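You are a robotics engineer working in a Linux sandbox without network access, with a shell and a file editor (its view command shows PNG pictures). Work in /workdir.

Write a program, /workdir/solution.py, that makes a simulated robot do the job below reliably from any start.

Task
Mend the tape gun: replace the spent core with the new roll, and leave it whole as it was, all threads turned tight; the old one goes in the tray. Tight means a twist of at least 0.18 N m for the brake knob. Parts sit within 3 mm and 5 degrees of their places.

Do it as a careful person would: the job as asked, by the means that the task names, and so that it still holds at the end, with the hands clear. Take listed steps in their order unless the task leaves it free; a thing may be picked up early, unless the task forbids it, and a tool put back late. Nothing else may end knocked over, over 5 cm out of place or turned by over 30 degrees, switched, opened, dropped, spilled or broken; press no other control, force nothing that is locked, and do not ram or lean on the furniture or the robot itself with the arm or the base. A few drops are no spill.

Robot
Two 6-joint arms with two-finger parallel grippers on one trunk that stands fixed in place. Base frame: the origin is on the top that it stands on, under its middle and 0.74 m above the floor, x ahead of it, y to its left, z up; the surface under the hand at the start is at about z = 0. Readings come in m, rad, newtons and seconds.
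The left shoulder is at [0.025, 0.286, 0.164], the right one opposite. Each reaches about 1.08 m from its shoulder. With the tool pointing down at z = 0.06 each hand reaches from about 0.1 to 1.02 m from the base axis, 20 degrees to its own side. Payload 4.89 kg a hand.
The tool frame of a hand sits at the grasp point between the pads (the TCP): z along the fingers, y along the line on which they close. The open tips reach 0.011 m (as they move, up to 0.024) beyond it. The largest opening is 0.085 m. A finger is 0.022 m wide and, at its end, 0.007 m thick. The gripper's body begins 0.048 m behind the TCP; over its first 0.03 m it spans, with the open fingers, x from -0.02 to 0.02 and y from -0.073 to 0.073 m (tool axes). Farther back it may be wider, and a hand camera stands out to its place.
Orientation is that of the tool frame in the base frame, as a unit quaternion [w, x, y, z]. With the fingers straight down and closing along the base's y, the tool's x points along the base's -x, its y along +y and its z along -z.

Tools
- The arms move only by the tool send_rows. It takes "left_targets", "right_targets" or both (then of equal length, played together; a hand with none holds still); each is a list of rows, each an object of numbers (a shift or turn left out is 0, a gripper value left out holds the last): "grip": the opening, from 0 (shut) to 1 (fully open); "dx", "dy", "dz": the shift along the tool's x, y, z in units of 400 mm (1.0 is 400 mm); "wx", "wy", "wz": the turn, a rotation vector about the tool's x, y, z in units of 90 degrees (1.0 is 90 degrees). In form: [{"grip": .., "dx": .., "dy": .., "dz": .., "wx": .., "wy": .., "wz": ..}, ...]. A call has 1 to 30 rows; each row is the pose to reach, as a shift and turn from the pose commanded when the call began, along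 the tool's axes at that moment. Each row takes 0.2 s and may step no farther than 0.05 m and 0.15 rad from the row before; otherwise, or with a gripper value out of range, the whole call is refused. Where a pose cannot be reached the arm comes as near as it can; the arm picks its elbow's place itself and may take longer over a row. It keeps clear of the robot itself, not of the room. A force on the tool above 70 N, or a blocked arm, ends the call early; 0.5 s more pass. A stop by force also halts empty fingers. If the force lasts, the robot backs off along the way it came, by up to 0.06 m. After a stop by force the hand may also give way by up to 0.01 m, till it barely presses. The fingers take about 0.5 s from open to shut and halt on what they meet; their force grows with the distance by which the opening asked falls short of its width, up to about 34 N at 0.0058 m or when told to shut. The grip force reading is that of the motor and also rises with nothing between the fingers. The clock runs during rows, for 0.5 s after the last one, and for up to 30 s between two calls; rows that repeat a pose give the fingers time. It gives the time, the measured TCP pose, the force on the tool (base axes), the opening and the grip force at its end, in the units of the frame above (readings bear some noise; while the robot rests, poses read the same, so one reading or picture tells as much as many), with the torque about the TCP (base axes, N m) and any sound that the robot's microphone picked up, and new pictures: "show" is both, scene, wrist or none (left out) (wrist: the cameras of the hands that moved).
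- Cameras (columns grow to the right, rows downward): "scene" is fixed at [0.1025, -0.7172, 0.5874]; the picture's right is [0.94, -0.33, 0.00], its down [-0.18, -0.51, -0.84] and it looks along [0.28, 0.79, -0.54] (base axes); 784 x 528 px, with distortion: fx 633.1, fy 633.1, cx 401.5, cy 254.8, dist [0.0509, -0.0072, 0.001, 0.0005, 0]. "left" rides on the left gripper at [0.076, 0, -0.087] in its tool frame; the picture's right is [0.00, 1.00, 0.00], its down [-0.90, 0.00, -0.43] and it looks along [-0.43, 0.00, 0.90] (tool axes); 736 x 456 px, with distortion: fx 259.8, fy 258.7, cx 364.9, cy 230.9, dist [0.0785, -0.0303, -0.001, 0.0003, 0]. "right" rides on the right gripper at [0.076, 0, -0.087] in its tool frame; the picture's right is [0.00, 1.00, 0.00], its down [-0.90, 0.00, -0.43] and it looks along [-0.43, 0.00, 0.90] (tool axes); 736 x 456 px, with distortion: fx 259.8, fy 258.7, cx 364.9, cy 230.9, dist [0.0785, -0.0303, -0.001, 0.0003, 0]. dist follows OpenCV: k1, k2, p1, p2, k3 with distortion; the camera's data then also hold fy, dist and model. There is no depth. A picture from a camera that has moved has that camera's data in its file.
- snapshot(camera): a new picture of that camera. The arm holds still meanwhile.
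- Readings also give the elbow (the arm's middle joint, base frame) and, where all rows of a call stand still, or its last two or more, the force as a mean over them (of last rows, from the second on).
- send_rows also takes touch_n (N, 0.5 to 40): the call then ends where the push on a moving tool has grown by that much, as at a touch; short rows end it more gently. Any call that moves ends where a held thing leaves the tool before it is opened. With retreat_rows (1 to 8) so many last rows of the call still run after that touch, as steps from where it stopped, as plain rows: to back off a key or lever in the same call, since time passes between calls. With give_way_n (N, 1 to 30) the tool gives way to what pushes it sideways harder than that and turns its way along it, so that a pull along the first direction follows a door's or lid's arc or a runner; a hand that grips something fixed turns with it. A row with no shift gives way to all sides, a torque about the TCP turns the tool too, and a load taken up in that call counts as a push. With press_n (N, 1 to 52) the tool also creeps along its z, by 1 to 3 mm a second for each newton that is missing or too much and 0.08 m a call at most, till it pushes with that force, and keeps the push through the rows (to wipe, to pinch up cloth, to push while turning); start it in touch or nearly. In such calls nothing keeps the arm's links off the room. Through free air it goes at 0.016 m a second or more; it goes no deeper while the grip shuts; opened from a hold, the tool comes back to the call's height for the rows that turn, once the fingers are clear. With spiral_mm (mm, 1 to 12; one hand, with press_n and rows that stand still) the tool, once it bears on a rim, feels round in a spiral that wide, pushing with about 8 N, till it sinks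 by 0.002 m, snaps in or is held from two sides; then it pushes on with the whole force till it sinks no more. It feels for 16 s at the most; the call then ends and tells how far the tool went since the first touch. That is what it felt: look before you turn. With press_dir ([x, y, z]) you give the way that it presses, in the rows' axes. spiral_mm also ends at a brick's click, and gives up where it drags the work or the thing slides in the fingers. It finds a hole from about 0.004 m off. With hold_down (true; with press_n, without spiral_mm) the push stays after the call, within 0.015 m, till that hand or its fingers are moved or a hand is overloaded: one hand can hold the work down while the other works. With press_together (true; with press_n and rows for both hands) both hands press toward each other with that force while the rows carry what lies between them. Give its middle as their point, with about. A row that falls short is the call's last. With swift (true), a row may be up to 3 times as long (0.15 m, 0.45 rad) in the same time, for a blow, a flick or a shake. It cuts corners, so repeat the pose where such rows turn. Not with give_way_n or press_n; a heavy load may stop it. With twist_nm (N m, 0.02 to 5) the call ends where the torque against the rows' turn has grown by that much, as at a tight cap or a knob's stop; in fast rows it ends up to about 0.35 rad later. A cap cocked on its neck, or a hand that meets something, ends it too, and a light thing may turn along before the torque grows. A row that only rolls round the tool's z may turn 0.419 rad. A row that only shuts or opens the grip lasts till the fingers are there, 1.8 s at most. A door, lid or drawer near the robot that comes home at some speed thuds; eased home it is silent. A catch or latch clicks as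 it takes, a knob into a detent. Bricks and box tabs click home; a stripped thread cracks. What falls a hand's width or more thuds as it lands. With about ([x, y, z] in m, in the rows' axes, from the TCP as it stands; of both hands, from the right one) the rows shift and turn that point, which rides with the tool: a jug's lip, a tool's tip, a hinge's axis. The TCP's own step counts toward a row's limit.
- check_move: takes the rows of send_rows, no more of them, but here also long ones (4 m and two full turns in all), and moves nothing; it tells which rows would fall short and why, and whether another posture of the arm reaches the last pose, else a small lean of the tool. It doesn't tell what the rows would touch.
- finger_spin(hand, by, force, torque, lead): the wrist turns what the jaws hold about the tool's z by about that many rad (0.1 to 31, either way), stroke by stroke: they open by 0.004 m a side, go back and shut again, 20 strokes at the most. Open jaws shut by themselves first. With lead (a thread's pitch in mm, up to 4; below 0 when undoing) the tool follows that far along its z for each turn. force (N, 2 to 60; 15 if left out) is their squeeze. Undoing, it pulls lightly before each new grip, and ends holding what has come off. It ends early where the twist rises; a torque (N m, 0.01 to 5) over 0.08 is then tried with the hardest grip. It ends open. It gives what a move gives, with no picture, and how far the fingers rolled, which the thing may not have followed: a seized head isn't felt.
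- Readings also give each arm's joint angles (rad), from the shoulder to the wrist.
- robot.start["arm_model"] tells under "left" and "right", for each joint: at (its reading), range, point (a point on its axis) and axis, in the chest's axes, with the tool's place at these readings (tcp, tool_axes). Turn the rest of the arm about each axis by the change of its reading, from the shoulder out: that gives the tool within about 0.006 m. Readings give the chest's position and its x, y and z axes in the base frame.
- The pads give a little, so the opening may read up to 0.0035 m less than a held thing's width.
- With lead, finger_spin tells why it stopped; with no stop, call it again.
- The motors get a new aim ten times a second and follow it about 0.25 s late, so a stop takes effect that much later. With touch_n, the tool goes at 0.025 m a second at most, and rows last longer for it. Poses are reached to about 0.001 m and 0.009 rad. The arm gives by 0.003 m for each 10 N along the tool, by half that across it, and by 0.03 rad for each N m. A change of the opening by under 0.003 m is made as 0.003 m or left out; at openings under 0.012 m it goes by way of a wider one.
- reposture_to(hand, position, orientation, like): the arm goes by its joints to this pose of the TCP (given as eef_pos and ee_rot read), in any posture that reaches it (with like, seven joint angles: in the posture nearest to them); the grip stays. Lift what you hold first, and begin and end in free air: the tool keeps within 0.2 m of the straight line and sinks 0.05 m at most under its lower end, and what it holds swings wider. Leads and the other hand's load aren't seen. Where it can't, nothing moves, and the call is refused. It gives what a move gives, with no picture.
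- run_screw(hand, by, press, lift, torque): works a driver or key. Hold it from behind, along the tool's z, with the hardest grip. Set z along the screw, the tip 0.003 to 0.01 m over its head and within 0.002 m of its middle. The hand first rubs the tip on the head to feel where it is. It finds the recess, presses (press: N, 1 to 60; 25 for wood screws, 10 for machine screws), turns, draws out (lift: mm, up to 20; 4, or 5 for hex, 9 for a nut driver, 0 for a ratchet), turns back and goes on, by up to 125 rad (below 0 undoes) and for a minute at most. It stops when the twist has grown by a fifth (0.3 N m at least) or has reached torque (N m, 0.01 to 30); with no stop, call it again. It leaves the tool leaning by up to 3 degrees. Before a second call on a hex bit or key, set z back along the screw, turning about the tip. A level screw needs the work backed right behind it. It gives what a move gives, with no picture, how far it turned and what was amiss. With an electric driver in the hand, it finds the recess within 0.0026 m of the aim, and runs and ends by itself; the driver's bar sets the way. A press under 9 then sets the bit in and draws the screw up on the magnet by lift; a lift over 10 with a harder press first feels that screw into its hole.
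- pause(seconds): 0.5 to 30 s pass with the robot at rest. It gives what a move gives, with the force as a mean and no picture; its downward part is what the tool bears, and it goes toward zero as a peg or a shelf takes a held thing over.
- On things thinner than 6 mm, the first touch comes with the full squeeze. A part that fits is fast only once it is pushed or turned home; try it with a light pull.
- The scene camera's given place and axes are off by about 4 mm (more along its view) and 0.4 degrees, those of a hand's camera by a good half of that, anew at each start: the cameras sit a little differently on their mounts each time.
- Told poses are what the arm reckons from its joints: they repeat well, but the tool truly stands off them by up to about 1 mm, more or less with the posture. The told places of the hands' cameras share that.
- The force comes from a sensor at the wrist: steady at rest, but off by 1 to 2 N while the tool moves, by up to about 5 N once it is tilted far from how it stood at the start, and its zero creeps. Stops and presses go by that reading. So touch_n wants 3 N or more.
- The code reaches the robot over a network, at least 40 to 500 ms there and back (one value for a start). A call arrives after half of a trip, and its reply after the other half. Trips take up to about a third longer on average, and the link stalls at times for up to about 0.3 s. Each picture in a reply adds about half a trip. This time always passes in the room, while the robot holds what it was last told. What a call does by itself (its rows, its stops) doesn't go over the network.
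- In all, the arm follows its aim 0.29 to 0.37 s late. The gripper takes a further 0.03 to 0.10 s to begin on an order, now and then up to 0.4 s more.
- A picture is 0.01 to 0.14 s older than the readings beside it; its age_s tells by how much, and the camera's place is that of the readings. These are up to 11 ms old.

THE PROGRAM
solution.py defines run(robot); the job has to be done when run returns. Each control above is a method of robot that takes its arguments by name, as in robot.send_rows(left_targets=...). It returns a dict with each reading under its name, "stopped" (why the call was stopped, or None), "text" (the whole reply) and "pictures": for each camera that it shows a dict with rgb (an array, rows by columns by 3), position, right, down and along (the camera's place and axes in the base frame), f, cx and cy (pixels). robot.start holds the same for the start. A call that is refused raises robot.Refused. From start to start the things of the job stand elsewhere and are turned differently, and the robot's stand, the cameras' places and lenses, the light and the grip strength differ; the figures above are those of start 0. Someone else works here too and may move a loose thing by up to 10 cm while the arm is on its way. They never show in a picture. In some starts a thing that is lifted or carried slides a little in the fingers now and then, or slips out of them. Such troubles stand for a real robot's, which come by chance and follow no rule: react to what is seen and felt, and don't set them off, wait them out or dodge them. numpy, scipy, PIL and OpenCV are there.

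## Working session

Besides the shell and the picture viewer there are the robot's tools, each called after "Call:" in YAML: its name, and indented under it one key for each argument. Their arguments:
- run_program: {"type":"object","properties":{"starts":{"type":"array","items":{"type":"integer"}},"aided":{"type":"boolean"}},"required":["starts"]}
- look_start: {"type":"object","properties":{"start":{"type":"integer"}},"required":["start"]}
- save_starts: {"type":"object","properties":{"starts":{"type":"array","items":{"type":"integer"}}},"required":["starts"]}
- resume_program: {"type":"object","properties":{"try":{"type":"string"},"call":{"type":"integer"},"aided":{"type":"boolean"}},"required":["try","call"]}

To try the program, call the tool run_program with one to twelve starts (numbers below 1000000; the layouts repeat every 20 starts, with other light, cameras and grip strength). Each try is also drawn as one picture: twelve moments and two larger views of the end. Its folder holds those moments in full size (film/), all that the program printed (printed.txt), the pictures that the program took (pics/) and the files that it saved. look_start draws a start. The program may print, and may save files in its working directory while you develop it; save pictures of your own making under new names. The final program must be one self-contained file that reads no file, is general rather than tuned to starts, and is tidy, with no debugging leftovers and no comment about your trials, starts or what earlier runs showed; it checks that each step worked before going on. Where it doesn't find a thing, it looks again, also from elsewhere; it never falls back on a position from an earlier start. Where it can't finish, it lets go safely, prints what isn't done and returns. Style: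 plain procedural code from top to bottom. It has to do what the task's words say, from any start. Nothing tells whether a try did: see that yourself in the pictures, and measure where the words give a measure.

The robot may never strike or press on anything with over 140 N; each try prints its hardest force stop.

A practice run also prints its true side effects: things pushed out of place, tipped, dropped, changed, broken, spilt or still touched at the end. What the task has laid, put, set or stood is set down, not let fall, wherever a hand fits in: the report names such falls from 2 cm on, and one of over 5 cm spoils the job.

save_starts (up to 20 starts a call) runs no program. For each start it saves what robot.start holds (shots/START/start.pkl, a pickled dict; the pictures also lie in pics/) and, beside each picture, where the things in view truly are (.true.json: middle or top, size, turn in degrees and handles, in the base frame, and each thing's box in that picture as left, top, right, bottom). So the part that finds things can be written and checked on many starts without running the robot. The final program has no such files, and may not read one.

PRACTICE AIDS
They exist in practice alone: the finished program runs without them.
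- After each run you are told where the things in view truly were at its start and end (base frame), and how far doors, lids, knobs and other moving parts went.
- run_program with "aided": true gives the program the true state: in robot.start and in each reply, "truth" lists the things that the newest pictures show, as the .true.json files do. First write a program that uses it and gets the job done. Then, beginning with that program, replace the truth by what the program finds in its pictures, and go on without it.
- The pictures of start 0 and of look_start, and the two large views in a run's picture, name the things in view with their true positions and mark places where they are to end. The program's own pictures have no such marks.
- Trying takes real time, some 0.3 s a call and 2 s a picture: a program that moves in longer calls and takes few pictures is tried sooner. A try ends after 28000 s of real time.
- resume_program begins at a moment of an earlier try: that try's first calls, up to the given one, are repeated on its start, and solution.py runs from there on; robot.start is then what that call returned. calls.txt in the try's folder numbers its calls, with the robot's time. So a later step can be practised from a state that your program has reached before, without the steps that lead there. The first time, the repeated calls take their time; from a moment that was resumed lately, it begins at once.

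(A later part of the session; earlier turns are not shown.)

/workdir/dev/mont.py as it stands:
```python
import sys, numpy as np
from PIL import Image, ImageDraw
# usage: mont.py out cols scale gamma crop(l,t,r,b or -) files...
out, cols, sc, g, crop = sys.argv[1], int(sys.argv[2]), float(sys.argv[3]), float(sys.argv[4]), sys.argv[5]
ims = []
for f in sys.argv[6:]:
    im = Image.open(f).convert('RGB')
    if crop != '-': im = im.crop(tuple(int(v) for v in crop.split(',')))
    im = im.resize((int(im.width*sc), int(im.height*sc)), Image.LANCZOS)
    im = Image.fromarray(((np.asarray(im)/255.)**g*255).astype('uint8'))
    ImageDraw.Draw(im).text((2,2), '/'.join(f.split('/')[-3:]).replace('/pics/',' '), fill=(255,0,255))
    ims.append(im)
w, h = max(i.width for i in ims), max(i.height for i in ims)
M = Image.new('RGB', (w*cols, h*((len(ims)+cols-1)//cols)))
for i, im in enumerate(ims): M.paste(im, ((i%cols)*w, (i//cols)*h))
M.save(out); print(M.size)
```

View /workdir/pics/a.png

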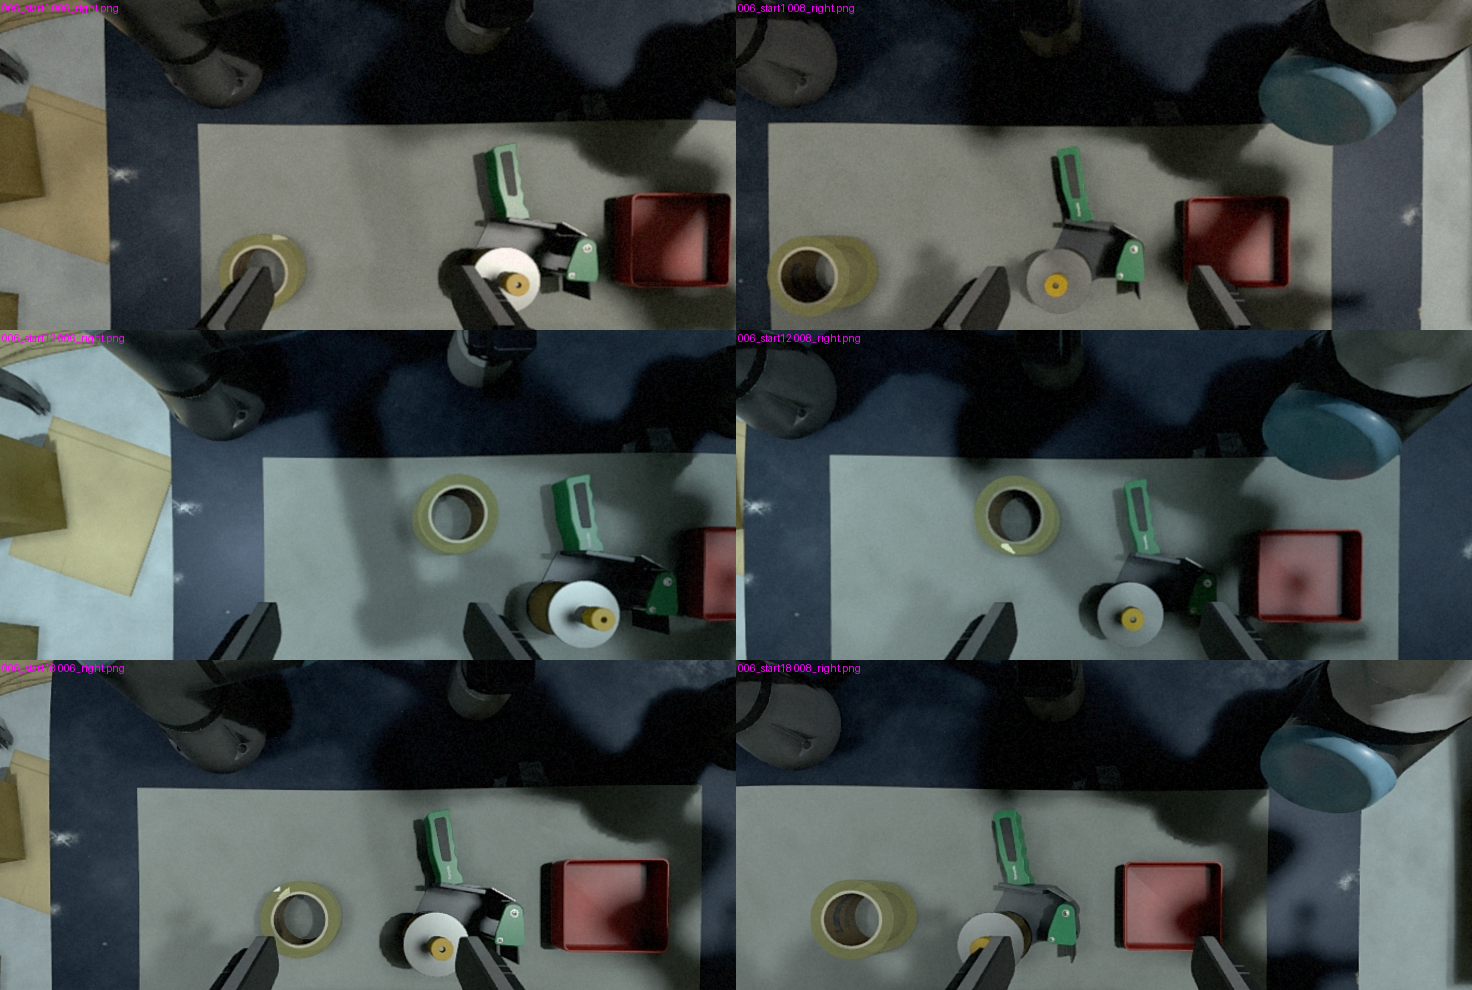

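View /workdir/pics/b.png

```text
The path /workdir/pics/b.png does not exist. Please provide a valid path.
```

```bash
cd /workdir; F=""; for s in 1 4 16 19; do F="$F $(ls runs/006_start$s/pics/*_right.png | tail -6)"; done; python3 dev/mont.py pics/b.png 6 1.05 0.8 245,90,485,320 $F
```

```text
(1512, 964)
```

View /workdir/pics/b.png

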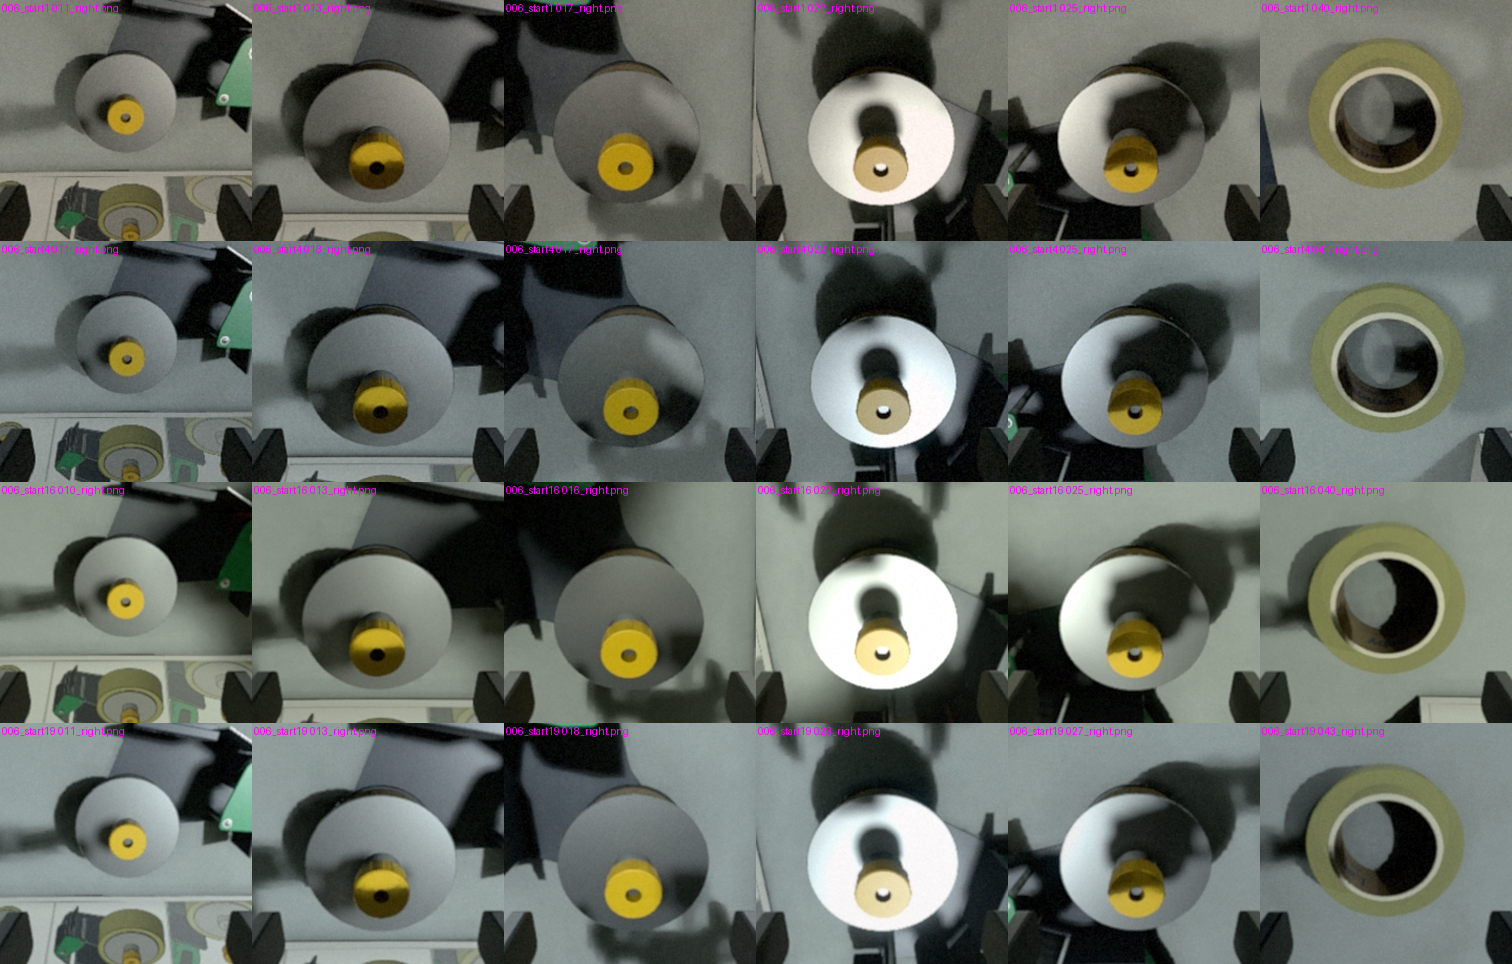

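```bash
cd /workdir; cat > dev/vis.py <<'EOF'
import json, glob, numpy as np, cv2
from PIL import Image
def load(f):
    d = json.load(open(f.replace('.png', '.json')))
    for k in ('position','right','down','along','dist'): d[k] = np.array(d[k], float)
    d['rgb'] = np.asarray(Image.open(f).convert('RGB')); d['file'] = f
    return d
def proj(pic, P):
    q = (np.asarray(P) - pic['position']) @ np.array([pic['right'], pic['down'], pic['along']]).T
    x, y = q[..., 0] / q[..., 2], q[..., 1] / q[..., 2]
    k1, k2, p1, p2, k3 = pic['dist']; r2 = x*x + y*y
    s = 1 + r2*(k1 + r2*(k2 + r2*k3))
    return np.stack([pic['f']*(x*s + 2*p1*x*y + p2*(r2+2*x*x)) + pic['cx'], pic['fy']*(y*s + p1*(r2+2*y*y) + 2*p2*x*y) + pic['cy']], -1)
def ortho(pic, c, z, half, res):
    g = np.arange(-half, half + res/2, res)
    X, Y = np.meshgrid(c[0] + g, c[1] + g, indexing='ij')
    uv = proj(pic, np.stack([X, Y, np.full_like(X, z)], -1)).astype(np.float32)
    return cv2.remap(pic['rgb'], uv[..., 0], uv[..., 1], cv2.INTER_CUBIC)
def grid(im, half, res, step=0.01):
    im = ((im/255.)**0.7*255).astype('uint8').copy()
    n = int(half/step)
    for i in range(-n, n+1):
        p = int(round((i*step+half)/res))
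        for j in range(-n, n+1):
            q = int(round((j*step+half)/res))
            cv2.circle(im, (p, q), 2 if i % 5 == 0 and j % 5 == 0 else 1, (255, 0, 255), -1)
    return im
EOF
cd dev; python3 -c "
from vis import *
a=grid(ortho(load('../runs/006_start18/pics/006_right.png'),(0.407-0.05,-0.08),0.045,0.18,0.0005),0.18,0.0005)
b=grid(ortho(load('../runs/005_start0/pics/045_right.png'),(0.41,-0.031),0.060,0.06,0.0005/3),0.06,0.0005/3)
Image.fromarray(np.hstack([a,b])).save('../pics/a.png')
"; cd ..; python3 dev/mont.py pics/b.png 4 4 0.6 320,195,410,285 runs/006_start1/pics/017_right.png runs/006_start19/pics/023_right.png runs/005_start0/pics/033_right.png runs/005_start0/pics/034_right.png
```

```text
(1440, 360)
```

View /workdir/pics/a.png

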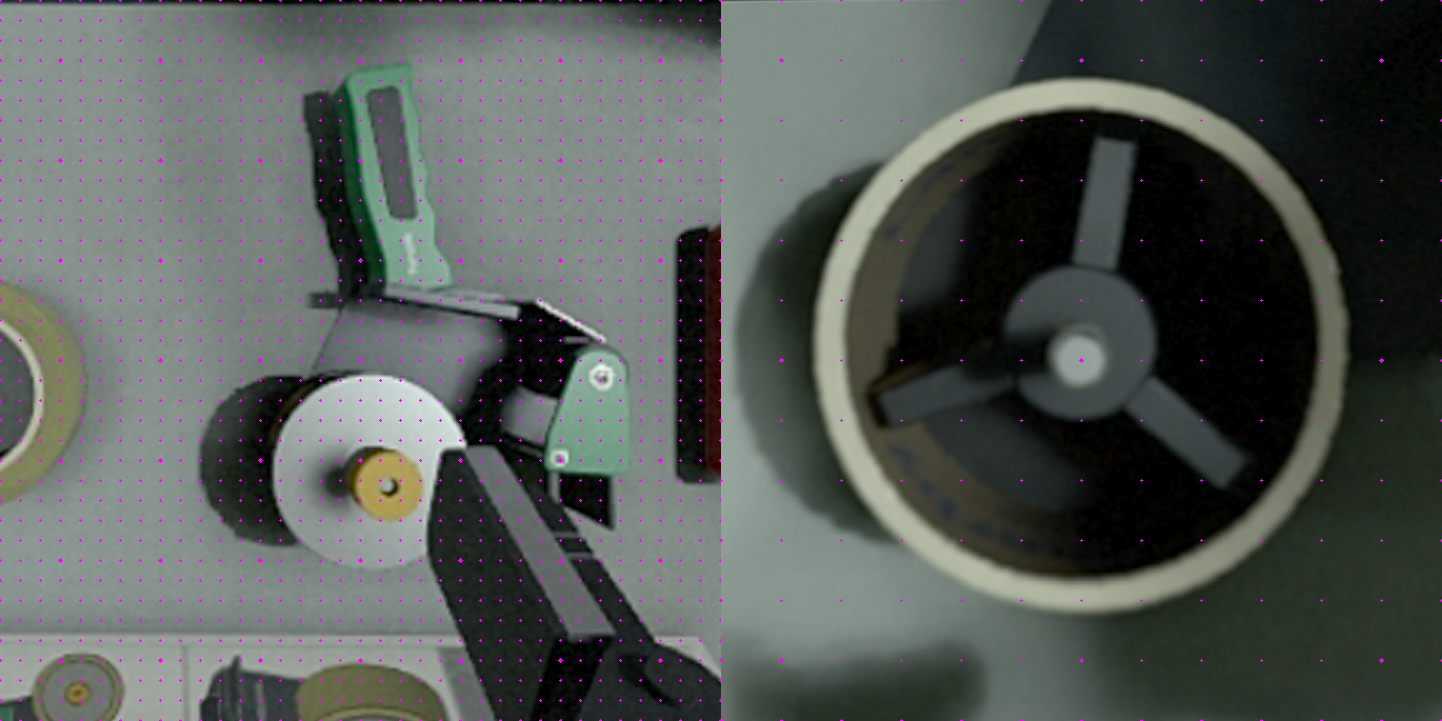

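View /workdir/pics/b.png

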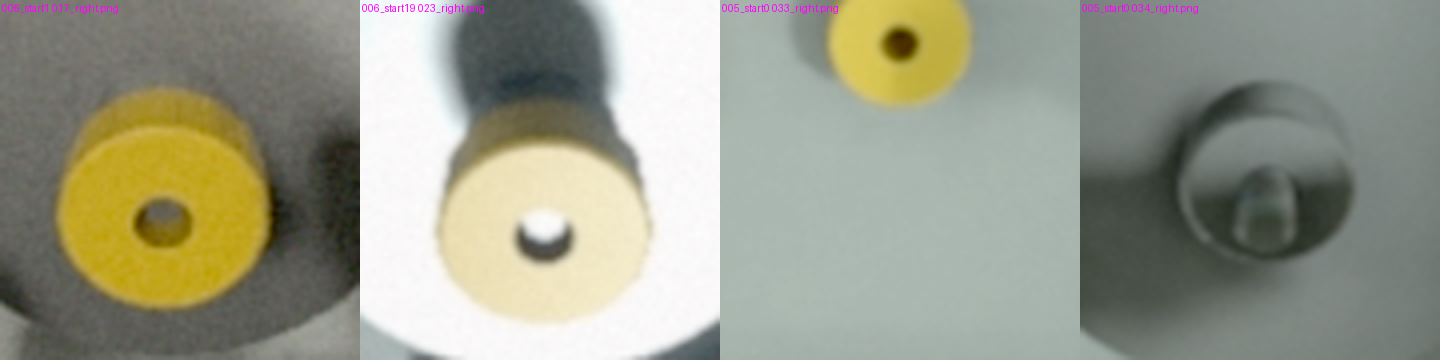

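```bash
cd /workdir; python3 -c "
from PIL import Image
im=Image.open('runs/005_start0/film.png'); print(im.size); w,h=im.size
im.crop((0,int(h*0.58),w,h)).save('pics/a.png')"
```

```text
(1280, 1000)
```

View /workdir/pics/a.png

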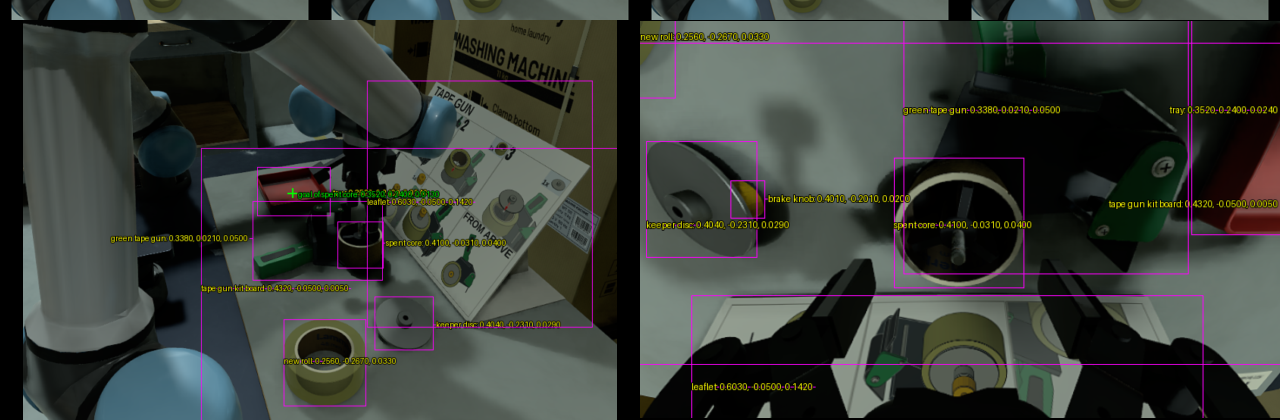

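```bash
cd /workdir; cat > dev/base.py <<'EOF'
import numpy as np, cv2, pickle, json
from scipy.spatial.transform import Rotation as Rot
np.set_printoptions(precision=4, suppress=True, linewidth=160)
S = {}; AIM = {}; N = [0]
def log(*a):
    with open('log.txt', 'a') as f: print(*a, file=f)
def upd(r):
    S.update({k: v for k, v in r.items()})
    return r
def pose(h):
    q = S[h + '_ee_rot']
    return np.array(S[h + '_eef_pos'], float), Rot.from_quat([q[1], q[2], q[3], q[0]]).as_matrix()
R0_ = np.array([[-1., 0, 0], [0, 1, 0], [0, 0, -1]])
def ori(a):
    return Rot.from_euler('YXZ', [0,0,0]).as_matrix() @ Rot.from_euler('ZYX', a, degrees=True).as_matrix() @ R0_
def angles(h):
    a = Rot.from_matrix(pose(h)[1] @ R0_).as_euler('ZYX', degrees=True)
    q = S[h + '_joint angles']
    est = np.degrees(q[0] - q[6]) * (1 if h == 'right' else -1)
    a[0] += 360 * round((est - a[0]) / 360)
    return a
def sync(h, k=1.0):
    m = np.r_[pose(h)[0], angles(h)]
    AIM[h] = m if h not in AIM else AIM[h] + k * (m - AIM[h])
def rep(tag, h):
    p, R = pose(h)
    log(f"[{S['clock']:.1f}] {tag} {h[0]} p={p} a={angles(h).round(1)} F={S[h+'_wrist_force']} T={S[h+'_wrist_torque']} w={S[h+'_grip_width']} gf={S[h+'_gripper_force']}")
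    L=[l for l in S['text'].split('\n') if not l.startswith(('left_','right_','chest','clock','left joints allow','right joints allow'))]
    if L: log('    >>',' | '.join(L)[:230])
def move(robot, h, p=None, yaw=None, tilt=None, roll=None, grip=None, step=0.035, astep=7.5, hold=0, tag='move', **kw):
    a = AIM[h]; b = a.copy()
    if p is not None: b[:3] = p
    if yaw is not None: b[3:] = yaw, tilt or 0, roll or 0
    n = int(max(1, np.ceil(np.linalg.norm(b[:3] - a[:3]) / step), np.ceil(np.linalg.norm(b[3:] - a[3:]) / astep)))
    if n + hold > 30:
        m = (a + b) / 2
        move(robot, h, m[:3], *m[3:], grip=grip, step=step, astep=astep)
        return move(robot, h, b[:3], *b[3:], grip=grip, step=step, astep=astep, hold=hold, **kw)
    R0 = ori(a[3:]); rows = []
    for i in range(1, n + 1):
        m = a + (b - a) * i / n
        d = R0.T @ (m[:3] - a[:3]) / 0.4
        w = Rot.from_matrix(R0.T @ ori(m[3:])).as_rotvec() / (np.pi / 2)
        r = dict(zip(('dx', 'dy', 'dz', 'wx', 'wy', 'wz'), map(float, (*d, *w))))
        if grip is not None: r['grip'] = grip
        rows.append(r)
    rows += [rows[-1]] * hold
    r = upd(robot.send_rows(**{h + '_targets': rows}, **kw))
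    AIM[h] = b
    if r['stopped'] or 'press_n' in kw or 'out of reach' in r['text']: sync(h)
    rep(tag, h)
    return r
def grip(robot, h, g, n=1):
    r = upd(robot.send_rows(**{h + '_targets': [dict(grip=g)] * n}))
    rep('grip', h)
    return r
def snap(robot, tag, cam='right'):
    r = robot.snapshot(camera=cam); pic = r['pictures'][cam]
    N[0] += 1; name = f'v{N[0]:03d}_{tag}'
    cv2.imwrite(name + '.png', pic['rgb'][..., ::-1])
    d = {k: (v.tolist() if hasattr(v, 'tolist') else v) for k, v in pic.items() if k != 'rgb'}
    if cam != 'scene': d.update(tcp=pose(cam)[0].tolist(), tool=pose(cam)[1].tolist(), width=S[cam + '_grip_width'])
    d['truth'] = r.get('truth'); json.dump(d, open(name + '.json', 'w'))
    for t in r.get('truth', []): TR[t['name']] = t
    log('   snap', name, ' ; '.join(f"{t['name'].split()[-1]} {t['centre']} y{t['yaw']:.0f} t{t['tilt']}" for t in r.get('truth', []) if t['name'].split()[-1] in ('knob','disc','core','roll','gun')))
    return pic
TR = {}
def T(name): return np.array(TR[name]['centre'])
def start(robot):
    upd(robot.start); sync('left'); sync('right')
    for t in robot.start.get('truth', []): TR[t['name']] = t
EOF
cat > dev/e5.py <<'EOF'
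R, L = 'right', 'left'
class Slip(Exception): pass
def mv(robot, *a, **k):
    r = move(robot, R, *a, **k)
    if r['stopped'] and 'left the tool' in r['stopped']:
        snap(robot, 'slip'); snap(robot, 'slipscene', 'scene')
        p = AIM[R][:3].copy(); move(robot, R, [p[0], p[1], 0.17], grip=1, hold=2); snap(robot, 'slipabove')
        raise Slip()
    return r
def hold_gun(robot, k):
    g = np.array([k[0] - 0.165, k[1] + 0.014, 0.04])
    move(robot, L, g + [-0.0, 0.12, 0.18], 11, 0, grip=0.75)
    move(robot, L, g + [-0.02, 0, 0.08], 11, -12)
    move(robot, L, g, 11, -12, touch_n=6)
    grip(robot, L, 0)
def free_gun(robot):
    grip(robot, L, 0.75); p = AIM[L][:3].copy()
    move(robot, L, p + [-0.02, 0, 0.1])
    move(robot, L, [0.36, 0.62, 0.3], 0, 0)
def run(robot):
    try: job(robot)
    except Slip: print('slipped')
def job(robot):
    start(robot)
    k = T('brake knob')
    move(robot, L, [*AIM[L][:2], 0.38], 0); move(robot, L, [0.36, 0.62, 0.38], 0)
    move(robot, R, [*AIM[R][:2], 0.38], 0)
    for y in (-0.18, 0.12):
        move(robot, R, [0.43, y, 0.35], 0, 20, hold=1); snap(robot, 'survey')
    c = T('new roll')
    move(robot, R, [c[0], c[1], 0.22], 0, hold=1); snap(robot, 'roll')
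    for yaw in (-90, 0, 90, 170):
        move(robot, R, [c[0], c[1], 0.12], yaw, hold=1, astep=20 if yaw > -90 else 7.5); snap(robot, 'roll')
    move(robot, R, [c[0], c[1], 0.2])
    move(robot, R, [k[0], k[1], 0.2], 170)
    for yaw in (170, 90, 0, -90):
        move(robot, R, [k[0], k[1], 0.135], yaw, hold=1, astep=20); snap(robot, 'knob')
    move(robot, R, [k[0], k[1], 0.135], 60, astep=20, grip=0.55)
    hold_gun(robot, k)
    snap(robot, 'knobheld'); snap(robot, 'both', 'scene'); k = T('brake knob')
    move(robot, R, [k[0], k[1], 0.106], touch_n=8); grip(robot, R, 0)
    for i in range(8):
        move(robot, R, None, 60 + 3 * (i + 1), hold=2, tag='loosen')
    move(robot, R, AIM[R][:3] + [0, 0, 0.0003], 170, astep=20)
    grip(robot, R, 0.5); free_gun(robot)
    snap(robot, 'loose'); k = T('brake knob')
    turns = 110 / 360
    for i in range(10):
        z = 0.106 + turns * 0.00125
        move(robot, R, [k[0], k[1], z], -110, astep=22); grip(robot, R, 0)
        move(robot, R, [k[0], k[1], z + 0.00125 * 300 / 360], 190, astep=22, hold=3, tag='undo'); turns += 300 / 360
        f0 = S['right_wrist_force'][2]
        move(robot, R, AIM[R][:3] + [0, 0, 0.0015], hold=3, tag='pull')
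        snap(robot, 'undo')
        if S['right_wrist_force'][2] > f0 - 1.0 and turns > 5: break
        move(robot, R, AIM[R][:3] - [0, 0, 0.0015], grip=0.5, hold=1)
    log('turns', turns)
    mv(robot, [k[0], k[1], 0.125]); mv(robot, None, 80, astep=20); snap(robot, 'heldknob')
    spots = [k[:2] + d * np.array([np.cos(a), np.sin(a)]) for d in (0.11, 0.14, 0.17, 0.2) for a in np.radians(np.arange(-150, -65, 10))]
    ok = [s for s in spots if np.linalg.norm(s - c[:2]) > 0.125 and s[0] < 0.45]
    pd = ok[0]; pk = [s for s in ok if np.linalg.norm(s - pd) > 0.095][0]
    log('spots', pd, pk)
    mv(robot, [*pk, 0.125]); mv(robot, [*pk, 0.045]); mv(robot, [*pk, 0.025], touch_n=4); snap(robot, 'setknob'); grip(robot, R, 0.55)
    move(robot, R, [*pk, 0.07], hold=1); snap(robot, 'knobdown')
    move(robot, R, [*pk, 0.13]); move(robot, R, [k[0], k[1], 0.13], hold=1); snap(robot, 'disc')
    move(robot, R, None, 0, astep=20, hold=1); snap(robot, 'disc')
    k = T('keeper disc')
    move(robot, R, [k[0], k[1], 0.092], touch_n=6); grip(robot, R, 0); snap(robot, 'gripdisc')
    mv(robot, [k[0], k[1], 0.125], step=0.01, hold=1); snap(robot, 'helddisc')
    mv(robot, [*pd, 0.125]); mv(robot, [*pd, 0.05]); mv(robot, [*pd, 0.025], touch_n=4); snap(robot, 'setdisc'); grip(robot, R, 0.55)
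    move(robot, R, [*pd, 0.09], hold=1); snap(robot, 'discdown')
    move(robot, R, [*pd, 0.13], 80, astep=15, hold=1); snap(robot, 'discdown')
    move(robot, R, [k[0], k[1], 0.13], 80, hold=1); snap(robot, 'core'); k = T('spent core')
    u = np.array([np.cos(np.radians(-10)), np.sin(np.radians(-10))])
    g = k[:2] + u * 0.0405
    move(robot, R, [*g, 0.11], 80, grip=0.25, hold=1); snap(robot, 'core')
    move(robot, R, [*g, 0.065], touch_n=6); grip(robot, R, 0); snap(robot, 'gripcore')
    mv(robot, [*g, 0.148], step=0.01, hold=1); snap(robot, 'heldcore')
    t = T('tray')[:2] + u * 0.0405
    mv(robot, [*t, 0.148], hold=1); snap(robot, 'heldcore'); mv(robot, [*t, 0.08]); mv(robot, [*t, 0.05], touch_n=4); grip(robot, R, 0.25)
    move(robot, R, [*t, 0.15], hold=1); snap(robot, 'coredown')
    move(robot, R, [k[0], k[1], 0.14], 80, grip=1, hold=1); snap(robot, 'hub')
    move(robot, R, [*g, 0.14], 80, hold=1); snap(robot, 'hub')
    move(robot, R, [k[0], k[1], 0.14], 0, hold=1); snap(robot, 'hub')
    c = T('new roll'); move(robot, R, [c[0], c[1], 0.14], 80, hold=1); snap(robot, 'roll'); c = T('new roll')
    g2 = c[:2] + u * 0.048
    move(robot, R, [*g2, 0.10], grip=0.45, hold=1); snap(robot, 'roll')
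    move(robot, R, [*g2, 0.052], touch_n=6); grip(robot, R, 0); snap(robot, 'griproll')
    mv(robot, [*g2, 0.145], step=0.02, hold=2); snap(robot, 'heldroll')
    g = k[:2] + u * 0.048
    mv(robot, [*g, 0.145], hold=1); snap(robot, 'heldroll')
    mv(robot, [*g, 0.112], hold=1); snap(robot, 'heldroll')
    mv(robot, [*g, 0.05], touch_n=6, hold=0); snap(robot, 'rollon'); grip(robot, R, 0.4)
    move(robot, R, [*g, 0.13], hold=1); snap(robot, 'rollon')
    move(robot, R, [k[0], k[1], 0.13], 0, hold=1, grip=0.55); snap(robot, 'rollon'); k = T('new roll')
    d = T('keeper disc'); move(robot, R, [d[0], d[1], 0.13]); move(robot, R, [d[0], d[1], 0.08], hold=1); snap(robot, 'discdown'); d = T('keeper disc')
    move(robot, R, [d[0], d[1], 0.037], touch_n=6); grip(robot, R, 0); snap(robot, 'gripdisc')
    mv(robot, [d[0], d[1], 0.125], hold=1); snap(robot, 'helddisc'); mv(robot, [k[0], k[1], 0.125], hold=1); snap(robot, 'helddisc')
    mv(robot, [k[0], k[1], 0.085], touch_n=5); snap(robot, 'discon'); grip(robot, R, 0.55)
    move(robot, R, [k[0], k[1], 0.13], hold=1); snap(robot, 'discon'); k = T('keeper disc')
    d = T('brake knob'); move(robot, R, [d[0], d[1], 0.13]); move(robot, R, [d[0], d[1], 0.08], hold=1); snap(robot, 'knobdown'); d = T('brake knob')
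    move(robot, R, [d[0], d[1], 0.037], touch_n=6); grip(robot, R, 0); snap(robot, 'gripknob')
    mv(robot, [d[0], d[1], 0.125], hold=1); snap(robot, 'heldknob'); mv(robot, [k[0], k[1], 0.125], 190, hold=1); snap(robot, 'heldknob')
    mv(robot, [k[0], k[1], 0.10], touch_n=4); snap(robot, 'knobon')
    print('reached the knob')
EOF
cat dev/base.py dev/e5.py > solution.py
```

```text
(no output)
```

Call:
run_program:
  starts: [1,2,9,12]
  aided: true

```text
start 1: the program crashed; ended at 193 s after 119 calls; force stops 0; side effects: none; picture: runs/007_start1/film.png
truly, at the start (base frame, m): new roll middle [0.399, -0.337, 0.033], turned 24.0 degrees; keeper disc middle [0.407, 0.02, 0.071], turned 80.0 degrees; brake knob middle [0.407, 0.02, 0.087], turned 80.0 degrees; spent core middle [0.407, 0.02, 0.04], turned 80.0 degrees; reload scrap top [0.352, 0.29, 0.013], turned -90.0 degrees; leaflet middle [0.603, 0.0, 0.142], turned -90.0 degrees; tape gun kit board middle [0.432, 0.0, 0.005], turned -90.0 degrees; tray middle [0.352, 0.29, 0.024], turned -90.0 degrees; green tape gun middle [0.335, 0.071, 0.05], turned 80.0 degrees
truly, at the end (base frame, m): new roll middle [0.495, -0.344, 0.033], turned 21.0 degrees; keeper disc middle [0.312, -0.035, 0.017], turned 82.0 degrees; brake knob middle [0.409, -0.09, 0.018], turned 21.0 degrees; spent core middle [0.409, 0.02, 0.04], turned 82.0 degrees; reload scrap top [0.352, 0.29, 0.013], turned -90.0 degrees; green tape gun middle [0.336, 0.069, 0.05], turned 82.0 degrees; tape gun kit board middle [0.432, 0.0, 0.005], turned -90.0 degrees; leaflet middle [0.603, 0.0, 0.142], turned -90.0 degrees; tray middle [0.352, 0.29, 0.024], turned -90.0 degrees
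Traceback (most recent call last):
  File "solution.py", line 92, in run
    try: job(robot)
         ~~~^^^^^^^
  File "solution.py", line 143, in job
    move(robot, R, [*pd, 0.13], 80, astep=15, hold=1); snap(robot, 'discdown')
    ~~~~^^^^^^^^^^^^^^^^^^^^^^^^^^^^^^^^^^^^^^^^^^^^^
  File "solution.py", line 48, in move
    r = upd(robot.send_rows(**{h + '_targets': rows}, **kw))
            ~~~~~~~~~~~~~~~^^^^^^^^^^^^^^^^^^^^^^^^^^^^^^^^
Refused: row 1 steps farther than a row can; nothing moved

start 2: the program ran to its end; ended at 227 s after 114 calls; force stops 0; side effects: none; picture: runs/007_start2/film.png
truly, at the start (base frame, m): new roll middle [0.307, -0.195, 0.033], turned -44.0 degrees; keeper disc middle [0.407, 0.02, 0.071], turned 80.0 degrees; brake knob middle [0.407, 0.02, 0.087], turned 80.0 degrees; spent core middle [0.407, 0.02, 0.04], turned 80.0 degrees; reload scrap top [0.352, 0.29, 0.013], turned -90.0 degrees; leaflet middle [0.603, 0.0, 0.142], turned -90.0 degrees; tray middle [0.352, 0.29, 0.024], turned -90.0 degrees; tape gun kit board middle [0.432, 0.0, 0.005], turned -90.0 degrees; green tape gun middle [0.335, 0.071, 0.05], turned 80.0 degrees
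truly, at the end (base frame, m): new roll middle [0.307, -0.195, 0.033], turned -44.0 degrees; keeper disc middle [0.408, 0.021, 0.071], turned 74.0 degrees; brake knob middle [0.407, -0.089, 0.018], turned 2.0 degrees; spent core middle [0.407, 0.021, 0.04], turned 82.0 degrees; reload scrap top [0.352, 0.29, 0.013], turned -90.0 degrees; green tape gun middle [0.335, 0.07, 0.05], turned 82.0 degrees; tape gun kit board middle [0.432, 0.0, 0.005], turned -90.0 degrees; leaflet middle [0.603, 0.0, 0.142], turned -90.0 degrees; tray middle [0.352, 0.29, 0.024], turned -90.0 degrees
slipped

start 9: the program crashed; ended at 193 s after 119 calls; force stops 0; side effects: none; picture: runs/007_start9/film.png
truly, at the start (base frame, m): new roll middle [0.259, -0.257, 0.033], turned -22.0 degrees; keeper disc middle [0.407, -0.08, 0.071], turned 80.0 degrees; brake knob middle [0.407, -0.08, 0.087], turned 80.0 degrees; spent core middle [0.407, -0.08, 0.04], turned 80.0 degrees; reload scrap top [0.352, 0.19, 0.013], turned -90.0 degrees; leaflet middle [0.603, -0.1, 0.142], turned -90.0 degrees; tray middle [0.352, 0.19, 0.024], turned -90.0 degrees; green tape gun middle [0.335, -0.029, 0.05], turned 80.0 degrees; tape gun kit board middle [0.432, -0.1, 0.005], turned -90.0 degrees
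truly, at the end (base frame, m): new roll middle [0.259, -0.257, 0.033], turned -22.0 degrees; keeper disc middle [0.313, -0.134, 0.017], turned 82.0 degrees; brake knob middle [0.407, -0.189, 0.018], turned 21.0 degrees; spent core middle [0.408, -0.079, 0.04], turned 82.0 degrees; reload scrap top [0.352, 0.19, 0.013], turned -90.0 degrees; green tape gun middle [0.334, -0.03, 0.05], turned 82.0 degrees; tape gun kit board middle [0.432, -0.1, 0.005], turned -90.0 degrees; leaflet middle [0.603, -0.1, 0.142], turned -90.0 degrees; tray middle [0.352, 0.19, 0.024], turned -90.0 degrees
Traceback (most recent call last):
  File "solution.py", line 92, in run
    try: job(robot)
         ~~~^^^^^^^
  File "solution.py", line 143, in job
    move(robot, R, [*pd, 0.13], 80, astep=15, hold=1); snap(robot, 'discdown')
    ~~~~^^^^^^^^^^^^^^^^^^^^^^^^^^^^^^^^^^^^^^^^^^^^^
  File "solution.py", line 48, in move
    r = upd(robot.send_rows(**{h + '_targets': rows}, **kw))
            ~~~~~~~~~~~~~~~^^^^^^^^^^^^^^^^^^^^^^^^^^^^^^^^
Refused: row 1 steps farther than a row can; nothing moved

start 12: the program crashed; ended at 185 s after 119 calls; force stops 0; side effects: none; picture: runs/007_start12/film.png
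truly, at the start (base frame, m): new roll middle [0.263, -0.048, 0.033], turned -108.0 degrees; keeper disc middle [0.407, 0.12, 0.071], turned 80.0 degrees; brake knob middle [0.407, 0.12, 0.087], turned 80.0 degrees; spent core middle [0.407, 0.12, 0.04], turned 80.0 degrees; reload scrap top [0.352, 0.39, 0.013], turned -90.0 degrees; leaflet middle [0.603, 0.1, 0.142], turned -90.0 degrees; tape gun kit board middle [0.432, 0.1, 0.005], turned -90.0 degrees; green tape gun middle [0.335, 0.172, 0.05], turned 80.0 degrees; tray middle [0.352, 0.39, 0.024], turned -90.0 degrees
truly, at the end (base frame, m): new roll middle [0.263, -0.048, 0.033], turned -108.0 degrees; keeper disc middle [0.387, 0.013, 0.017], turned 84.0 degrees; brake knob middle [0.442, -0.077, 0.018], turned 21.0 degrees; spent core middle [0.407, 0.121, 0.04], turned 84.0 degrees; reload scrap top [0.352, 0.39, 0.013], turned -90.0 degrees; tape gun kit board middle [0.432, 0.1, 0.005], turned -90.0 degrees; green tape gun middle [0.332, 0.168, 0.05], turned 84.0 degrees; leaflet middle [0.603, 0.1, 0.142], turned -90.0 degrees; tray middle [0.352, 0.39, 0.024], turned -90.0 degrees
Traceback (most recent call last):
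  File "solution.py", line 92, in run
    try: job(robot)
         ~~~^^^^^^^
  File "solution.py", line 143, in job
    move(robot, R, [*pd, 0.13], 80, astep=15, hold=1); snap(robot, 'discdown')
    ~~~~^^^^^^^^^^^^^^^^^^^^^^^^^^^^^^^^^^^^^^^^^^^^^
  File "solution.py", line 48, in move
    r = upd(robot.send_rows(**{h + '_targets': rows}, **kw))
            ~~~~~~~~~~~~~~~^^^^^^^^^^^^^^^^^^^^^^^^^^^^^^^^
Refused: row 1 steps farther than a row can; nothing moved
```

```bash
cd /workdir; ls runs/007_start1 | head -5; cat > dev/lg.sh <<'EOF'
#!/bin/bash
# compact log view
f=$(ls $1/log.txt $1/*/log.txt 2>/dev/null | head -1)
sed -E 's/ +/ /g; s/\[ /[/g; s/ \]/]/g; s/, /,/g; s/stopped in row ([0-9]+) \((right|left) hand\): /stop r\1: /; s/the force on the tool changed by as much as was asked.*/touch/' $f
EOF
chmod +x dev/lg.sh; dev/lg.sh runs/007_start1 | sed -n '28,200p' | grep -v "^\[[0-9.]*\] grip r" | cut -c1-175 | grep -v "move r" | head -70; echo; dev/lg.sh runs/007_start2 | tail -12 | cut -c1-200
```

```text
calls.txt
film
film.png
log.txt
pics
 snap v011_knob roll [0.495,-0.344,0.033] y21 t0 ; disc [0.407,0.02,0.071] y80 t0 ; knob [0.407,0.02,0.087] y80 t0 ; core [0.407,0.02,0.04] y80 t0 ; gun [0.335,0.071,0.05] y80
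[43.7] move l p=[0.2413 0.1539 0.2201] a=[10.9 0.1 -0.1] F=[0.2,1.2,0.6] T=[-0.18,0.04,-0.01] w=0.0645 gf=0.0
[45.5] move l p=[0.2221 0.0346 0.1203] a=[11.2 -12.1 0.1] F=[0.3,1.4,0.5] T=[-0.21,0.07,-0.04] w=0.0645 gf=0.1
[49.6] move l p=[0.2415 0.0342 0.0404] a=[11.2 -12. -0.1] F=[0.8,0.8,1.1] T=[-0.13,0.14,-0.02] w=0.0645 gf=0.0
[51.4] grip l p=[0.2414 0.0343 0.0407] a=[11.2 -11.9 -0.] F=[1.2,1.0,1.7] T=[-0.14,0.19,-0.02] w=0.0369 gf=36.7
 snap v012_knobheld roll [0.495,-0.344,0.033] y21 t0 ; disc [0.407,0.02,0.071] y80 t0 ; knob [0.407,0.02,0.088] y80 t0 ; core [0.407,0.02,0.04] y80 t0 ; gun [0.335,0.071,0.05]
 snap v013_both roll [0.495,-0.344,0.033] y21 t0 ; disc [0.407,0.02,0.071] y80 t0 ; knob [0.407,0.02,0.088] y80 t0 ; core [0.407,0.02,0.04] y80 t0 ; gun [0.335,0.071,0.05] y80
[57.1] loosen r p=[0.4076 0.0204 0.1065] a=[62.8 -0.1 0.1] F=[-3.2,1.6,0.9] T=[0.03,0.04,0.01] w=0.0299 gf=36.7
[58.5] loosen r p=[0.4075 0.0204 0.1065] a=[65.7 0. 0.] F=[-3.1,1.4,0.8] T=[0.0,-0.07,-0.04] w=0.0299 gf=36.9
[59.9] loosen r p=[0.4076 0.0204 0.1066] a=[68.9 -0.1 -0.1] F=[-3.9,1.7,1.7] T=[-0.03,-0.04,-0.07] w=0.0299 gf=36.6
[61.3] loosen r p=[0.4076 0.0204 0.1066] a=[71.4 -0.1 -0.1] F=[-3.6,1.0,1.2] T=[0.06,-0.02,-0.02] w=0.0299 gf=36.9
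[62.7] loosen r p=[0.4075 0.0203 0.1066] a=[74.6 -0.2 0.] F=[-3.5,1.3,1.0] T=[0.02,-0.03,-0.01] w=0.0299 gf=36.5
[64.1] loosen r p=[0.4075 0.0203 0.1066] a=[77.7 -0.2 0.] F=[-3.5,1.2,1.2] T=[0.01,-0.01,0.01] w=0.0299 gf=36.9
[65.5] loosen r p=[0.4075 0.0203 0.1066] a=[80.8 -0.2 0.1] F=[-3.7,1.3,0.9] T=[0.05,-0.07,0.04] w=0.0299 gf=36.7
[66.9] loosen r p=[0.4075 0.0203 0.1066] a=[83.7 -0.2 0.1] F=[-3.3,1.4,1.6] T=[0.0,0.04,0.02] w=0.0299 gf=36.5
[71.1] grip l p=[0.2412 0.0343 0.04] a=[11.1 -12. -0.] F=[0.0,0.8,0.8] T=[-0.15,0.04,-0.01] w=0.0645 gf=0.2
[72.5] move l p=[0.222 0.0345 0.1402] a=[11.1 -12.1 -0.1] F=[0.0,0.6,-0.2] T=[-0.09,0.01,-0.03] w=0.0645 gf=0.0
[77.1] move l p=[0.36 0.6208 0.2996] a=[0.1 0. 0.] F=[-0.2,0.1,0.4] T=[-0.03,-0.03,-0.02] w=0.0645 gf=0.1
 snap v014_loose roll [0.495,-0.344,0.033] y21 t0 ; disc [0.407,0.021,0.071] y81 t0 ; knob [0.407,0.021,0.088] y-169 t0 ; core [0.407,0.021,0.04] y81 t0 ; gun [0.335,0.071,0.0
[86.8] undo r p=[0.4087 0.0204 0.1081] a=[189.8 0. -0.3] F=[0.4,0.1,1.0] T=[-0.01,0.03,0.01] w=0.0299 gf=36.5
[88.4] pull r p=[0.4085 0.0205 0.1086] a=[189.8 0.1 -0.3] F=[-0.4,0.0,-1.5] T=[0.07,-0.04,0.03] w=0.0299 gf=37.0
 snap v015_undo roll [0.495,-0.344,0.033] y21 t0 ; disc [0.409,0.02,0.072] y81 t0 ; knob [0.409,0.02,0.089] y131 t0 ; core [0.409,0.02,0.04] y81 t0 ; gun [0.337,0.071,0.05] y8
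[99.1] undo r p=[0.4089 0.0207 0.1088] a=[189.8 0. 0.] F=[-0.1,-0.6,0.8] T=[0.03,-0.04,0.0] w=0.0296 gf=36.7
[100.7] pull r p=[0.4087 0.0205 0.11] a=[189.8 0.1 0.2] F=[-0.6,-0.2,-2.5] T=[-0.05,-0.17,-0.03] w=0.0296 gf=36.8
 snap v016_undo roll [0.495,-0.344,0.033] y21 t0 ; disc [0.409,0.02,0.072] y82 t1 ; knob [0.41,0.02,0.091] y71 t1 ; core [0.41,0.02,0.041] y82 t1 ; gun [0.337,0.07,0.05] y81 t
[111.1] undo r p=[0.4088 0.0208 0.1101] a=[189.9 -0.1 0.1] F=[0.3,-0.6,0.9] T=[0.01,-0.03,0.01] w=0.0289 gf=37.0
[112.7] pull r p=[0.4085 0.0209 0.1106] a=[189.9 0. 0.] F=[-0.1,0.1,-1.9] T=[0.07,0.0,0.0] w=0.0289 gf=36.7
 snap v017_undo roll [0.495,-0.344,0.033] y21 t0 ; disc [0.409,0.021,0.072] y82 t0 ; knob [0.409,0.02,0.092] y11 t0 ; core [0.409,0.02,0.04] y82 t0 ; gun [0.336,0.069,0.05] y8
[124.0] undo r p=[0.4082 0.0209 0.1117] a=[190.1 0.1 0.] F=[0.0,0.3,3.5] T=[-0.12,-0.03,0.0] w=0.0299 gf=36.9
[125.6] pull r p=[0.4083 0.0213 0.112] a=[190. 0.2 0.2] F=[-0.5,-0.1,-1.9] T=[-0.15,-0.06,0.03] w=0.0299 gf=36.7
 snap v018_undo roll [0.495,-0.344,0.033] y21 t0 ; disc [0.409,0.021,0.071] y83 t0 ; knob [0.41,0.021,0.092] y-49 t0 ; core [0.409,0.021,0.04] y82 t0 ; gun [0.336,0.069,0.05] 
[136.1] undo r p=[0.4082 0.0209 0.1122] a=[189.8 0.1 0.2] F=[0.2,-0.4,0.8] T=[-0.02,0.02,0.01] w=0.0296 gf=36.7
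[137.7] pull r p=[0.4081 0.0209 0.1125] a=[189.8 0.1 0.4] F=[-0.5,0.1,-2.1] T=[-0.07,-0.07,-0.01] w=0.0296 gf=36.6
 snap v019_undo roll [0.495,-0.344,0.033] y21 t0 ; disc [0.408,0.02,0.071] y82 t0 ; knob [0.409,0.02,0.093] y-109 t0 ; core [0.408,0.02,0.04] y82 t0 ; gun [0.336,0.069,0.05] y
[148.2] undo r p=[0.4087 0.0211 0.1129] a=[189.9 -0. 0.1] F=[0.4,-0.2,0.2] T=[0.03,-0.05,-0.02] w=0.0289 gf=36.9
[149.8] pull r p=[0.4085 0.0212 0.1133] a=[189.9 0. 0.] F=[-0.7,0.6,-2.1] T=[0.04,-0.07,0.0] w=0.0289 gf=37.5
 snap v020_undo roll [0.495,-0.344,0.033] y21 t0 ; disc [0.408,0.021,0.071] y82 t0 ; knob [0.409,0.021,0.094] y-169 t0 ; core [0.409,0.021,0.04] y82 t0 ; gun [0.335,0.069,0.05
[160.9] undo r p=[0.4085 0.0212 0.1138] a=[189.8 0. 0.] F=[0.1,0.1,0.2] T=[-0.03,0.01,0.0] w=0.0299 gf=36.8
[162.5] pull r p=[0.4088 0.0214 0.1155] a=[189.8 0. 0.] F=[-0.2,0.0,0.1] T=[-0.01,-0.02,0.0] w=0.0299 gf=36.4
 snap v021_undo roll [0.495,-0.344,0.033] y21 t0 ; disc [0.409,0.021,0.071] y82 t0 ; knob [0.409,0.021,0.097] y131 t0 ; core [0.409,0.021,0.04] y82 t0 ; gun [0.336,0.069,0.05]
turns 6.138888888888888
 snap v022_heldknob roll [0.495,-0.344,0.033] y21 t0 ; disc [0.409,0.021,0.071] y82 t0 ; knob [0.409,0.02,0.106] y21 t0 ; core [0.409,0.021,0.04] y82 t0 ; gun [0.336,0.069,0.0
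spots [0.3117 -0.034] [0.407 -0.089]
 >> stop r1: touch
 snap v023_setknob roll [0.495,-0.344,0.033] y21 t0 ; disc [0.409,0.021,0.071] y82 t0 ; knob [0.409,-0.09,0.018] y21 t0 ; core [0.409,0.021,0.04] y82 t0 ; gun [0.336,0.069,0.0
 snap v024_knobdown roll [0.495,-0.344,0.033] y21 t0 ; disc [0.409,0.021,0.071] y82 t0 ; knob [0.409,-0.09,0.018] y21 t0 ; core [0.409,0.021,0.04] y82 t0 ; gun [0.336,0.069,0.
 snap v025_disc roll [0.495,-0.344,0.033] y21 t0 ; disc [0.409,0.021,0.071] y82 t0 ; knob [0.409,-0.09,0.018] y21 t0 ; core [0.409,0.021,0.04] y82 t0 ; gun [0.336,0.069,0.05] 
 snap v026_disc roll [0.495,-0.344,0.033] y21 t0 ; disc [0.409,0.021,0.071] y82 t0 ; knob [0.409,-0.09,0.018] y21 t0 ; core [0.409,0.021,0.04] y82 t0 ; gun [0.336,0.069,0.05] 
 snap v027_gripdisc roll [0.495,-0.344,0.033] y21 t0 ; disc [0.409,0.02,0.071] y82 t0 ; knob [0.409,-0.09,0.018] y21 t0 ; core [0.409,0.021,0.04] y82 t0 ; gun [0.336,0.069,0.0
 snap v028_helddisc roll [0.495,-0.344,0.033] y21 t0 ; disc [0.408,0.02,0.104] y82 t0 ; knob [0.409,-0.09,0.018] y21 t0 ; core [0.409,0.02,0.04] y82 t0 ; gun [0.336,0.069,0.05
 >> stop r1: touch
 snap v029_setdisc roll [0.495,-0.344,0.033] y21 t0 ; disc [0.312,-0.035,0.017] y82 t0 ; knob [0.409,-0.09,0.018] y21 t0 ; core [0.409,0.02,0.04] y82 t0 ; gun [0.336,0.069,0.0
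 snap v030_discdown roll [0.495,-0.344,0.033] y21 t0 ; disc [0.312,-0.035,0.017] y82 t0 ; knob [0.409,-0.09,0.018] y21 t0 ; core [0.409,0.02,0.04] y82 t0 ; gun [0.336,0.069,0.

 snap v025_disc roll [0.307,-0.195,0.033] y-44 t0 ; disc [0.408,0.021,0.071] y81 t0 ; knob [0.407,-0.089,0.018] y2 t0 ; core [0.407,0.021,0.04] y82 t0 ; gun [0.335,0.07,0.05] y82 t0
[214.8] move r p=[0.4089 0.0197 0.1303] a=[-0.5 -0. -0.1] F=[-0.1,-0.3,-0.1] T=[0.07,-0.04,-0.01] w=0.0472 gf=0.0
 snap v026_disc roll [0.307,-0.195,0.033] y-44 t0 ; disc [0.408,0.021,0.071] y81 t0 ; knob [0.407,-0.089,0.018] y2 t0 ; core [0.407,0.021,0.04] y82 t0 ; gun [0.335,0.07,0.05] y82 t0
[218.1] move r p=[0.4089 0.021 0.0923] a=[-0.3 -0. -0.1] F=[0.3,-0.1,-0.1] T=[0.02,0.02,-0.02] w=0.0472 gf=0.0
[219.8] grip r p=[0.4089 0.021 0.0923] a=[-0.3 -0. -0.1] F=[0.6,-0.3,0.0] T=[0.03,0.05,-0.01] w=0.0256 gf=41.5
 snap v027_gripdisc roll [0.307,-0.195,0.033] y-44 t0 ; disc [0.408,0.021,0.071] y81 t0 ; knob [0.407,-0.089,0.018] y2 t0 ; core [0.407,0.021,0.04] y82 t0 ; gun [0.335,0.07,0.05] y82 t0
[222.7] move r p=[0.4089 0.0209 0.1249] a=[-0.3 0. 0.] F=[-0.3,-0.3,-0.2] T=[0.06,-0.05,-0.01] w=0.0 gf=34.0
 >> stop r5: the held thing left the tool; the commanded pose is now the measured one
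 snap v028_slip roll [0.307,-0.195,0.033] y-44 t0 ; disc [0.408,0.021,0.071] y74 t0 ; knob [0.407,-0.089,0.018] y2 t0 ; core [0.407,0.021,0.04] y82 t0 ; gun [0.335,0.07,0.05] y82 t0
 snap v029_slipscene roll [0.307,-0.195,0.033] y-44 t0 ; disc [0.408,0.021,0.071] y74 t0 ; knob [0.407,-0.089,0.018] y2 t0 ; core [0.407,0.021,0.04] y82 t0 ; gun [0.335,0.07,0.05] y82 t0
[226.0] move r p=[0.4085 0.0207 0.17] a=[-0.3 -0. -0.1] F=[0.1,-0.5,-0.1] T=[0.08,0.0,0.0] w=0.0852 gf=0.0
 snap v030_slipabove roll [0.307,-0.195,0.033] y-44 t0 ; disc [0.408,0.021,0.071] y74 t0 ; knob [0.407,-0.089,0.018] y2 t0 ; core [0.407,0.021,0.04] y82 t0 ; gun [0.335,0.07,0.05] y82 t0
```

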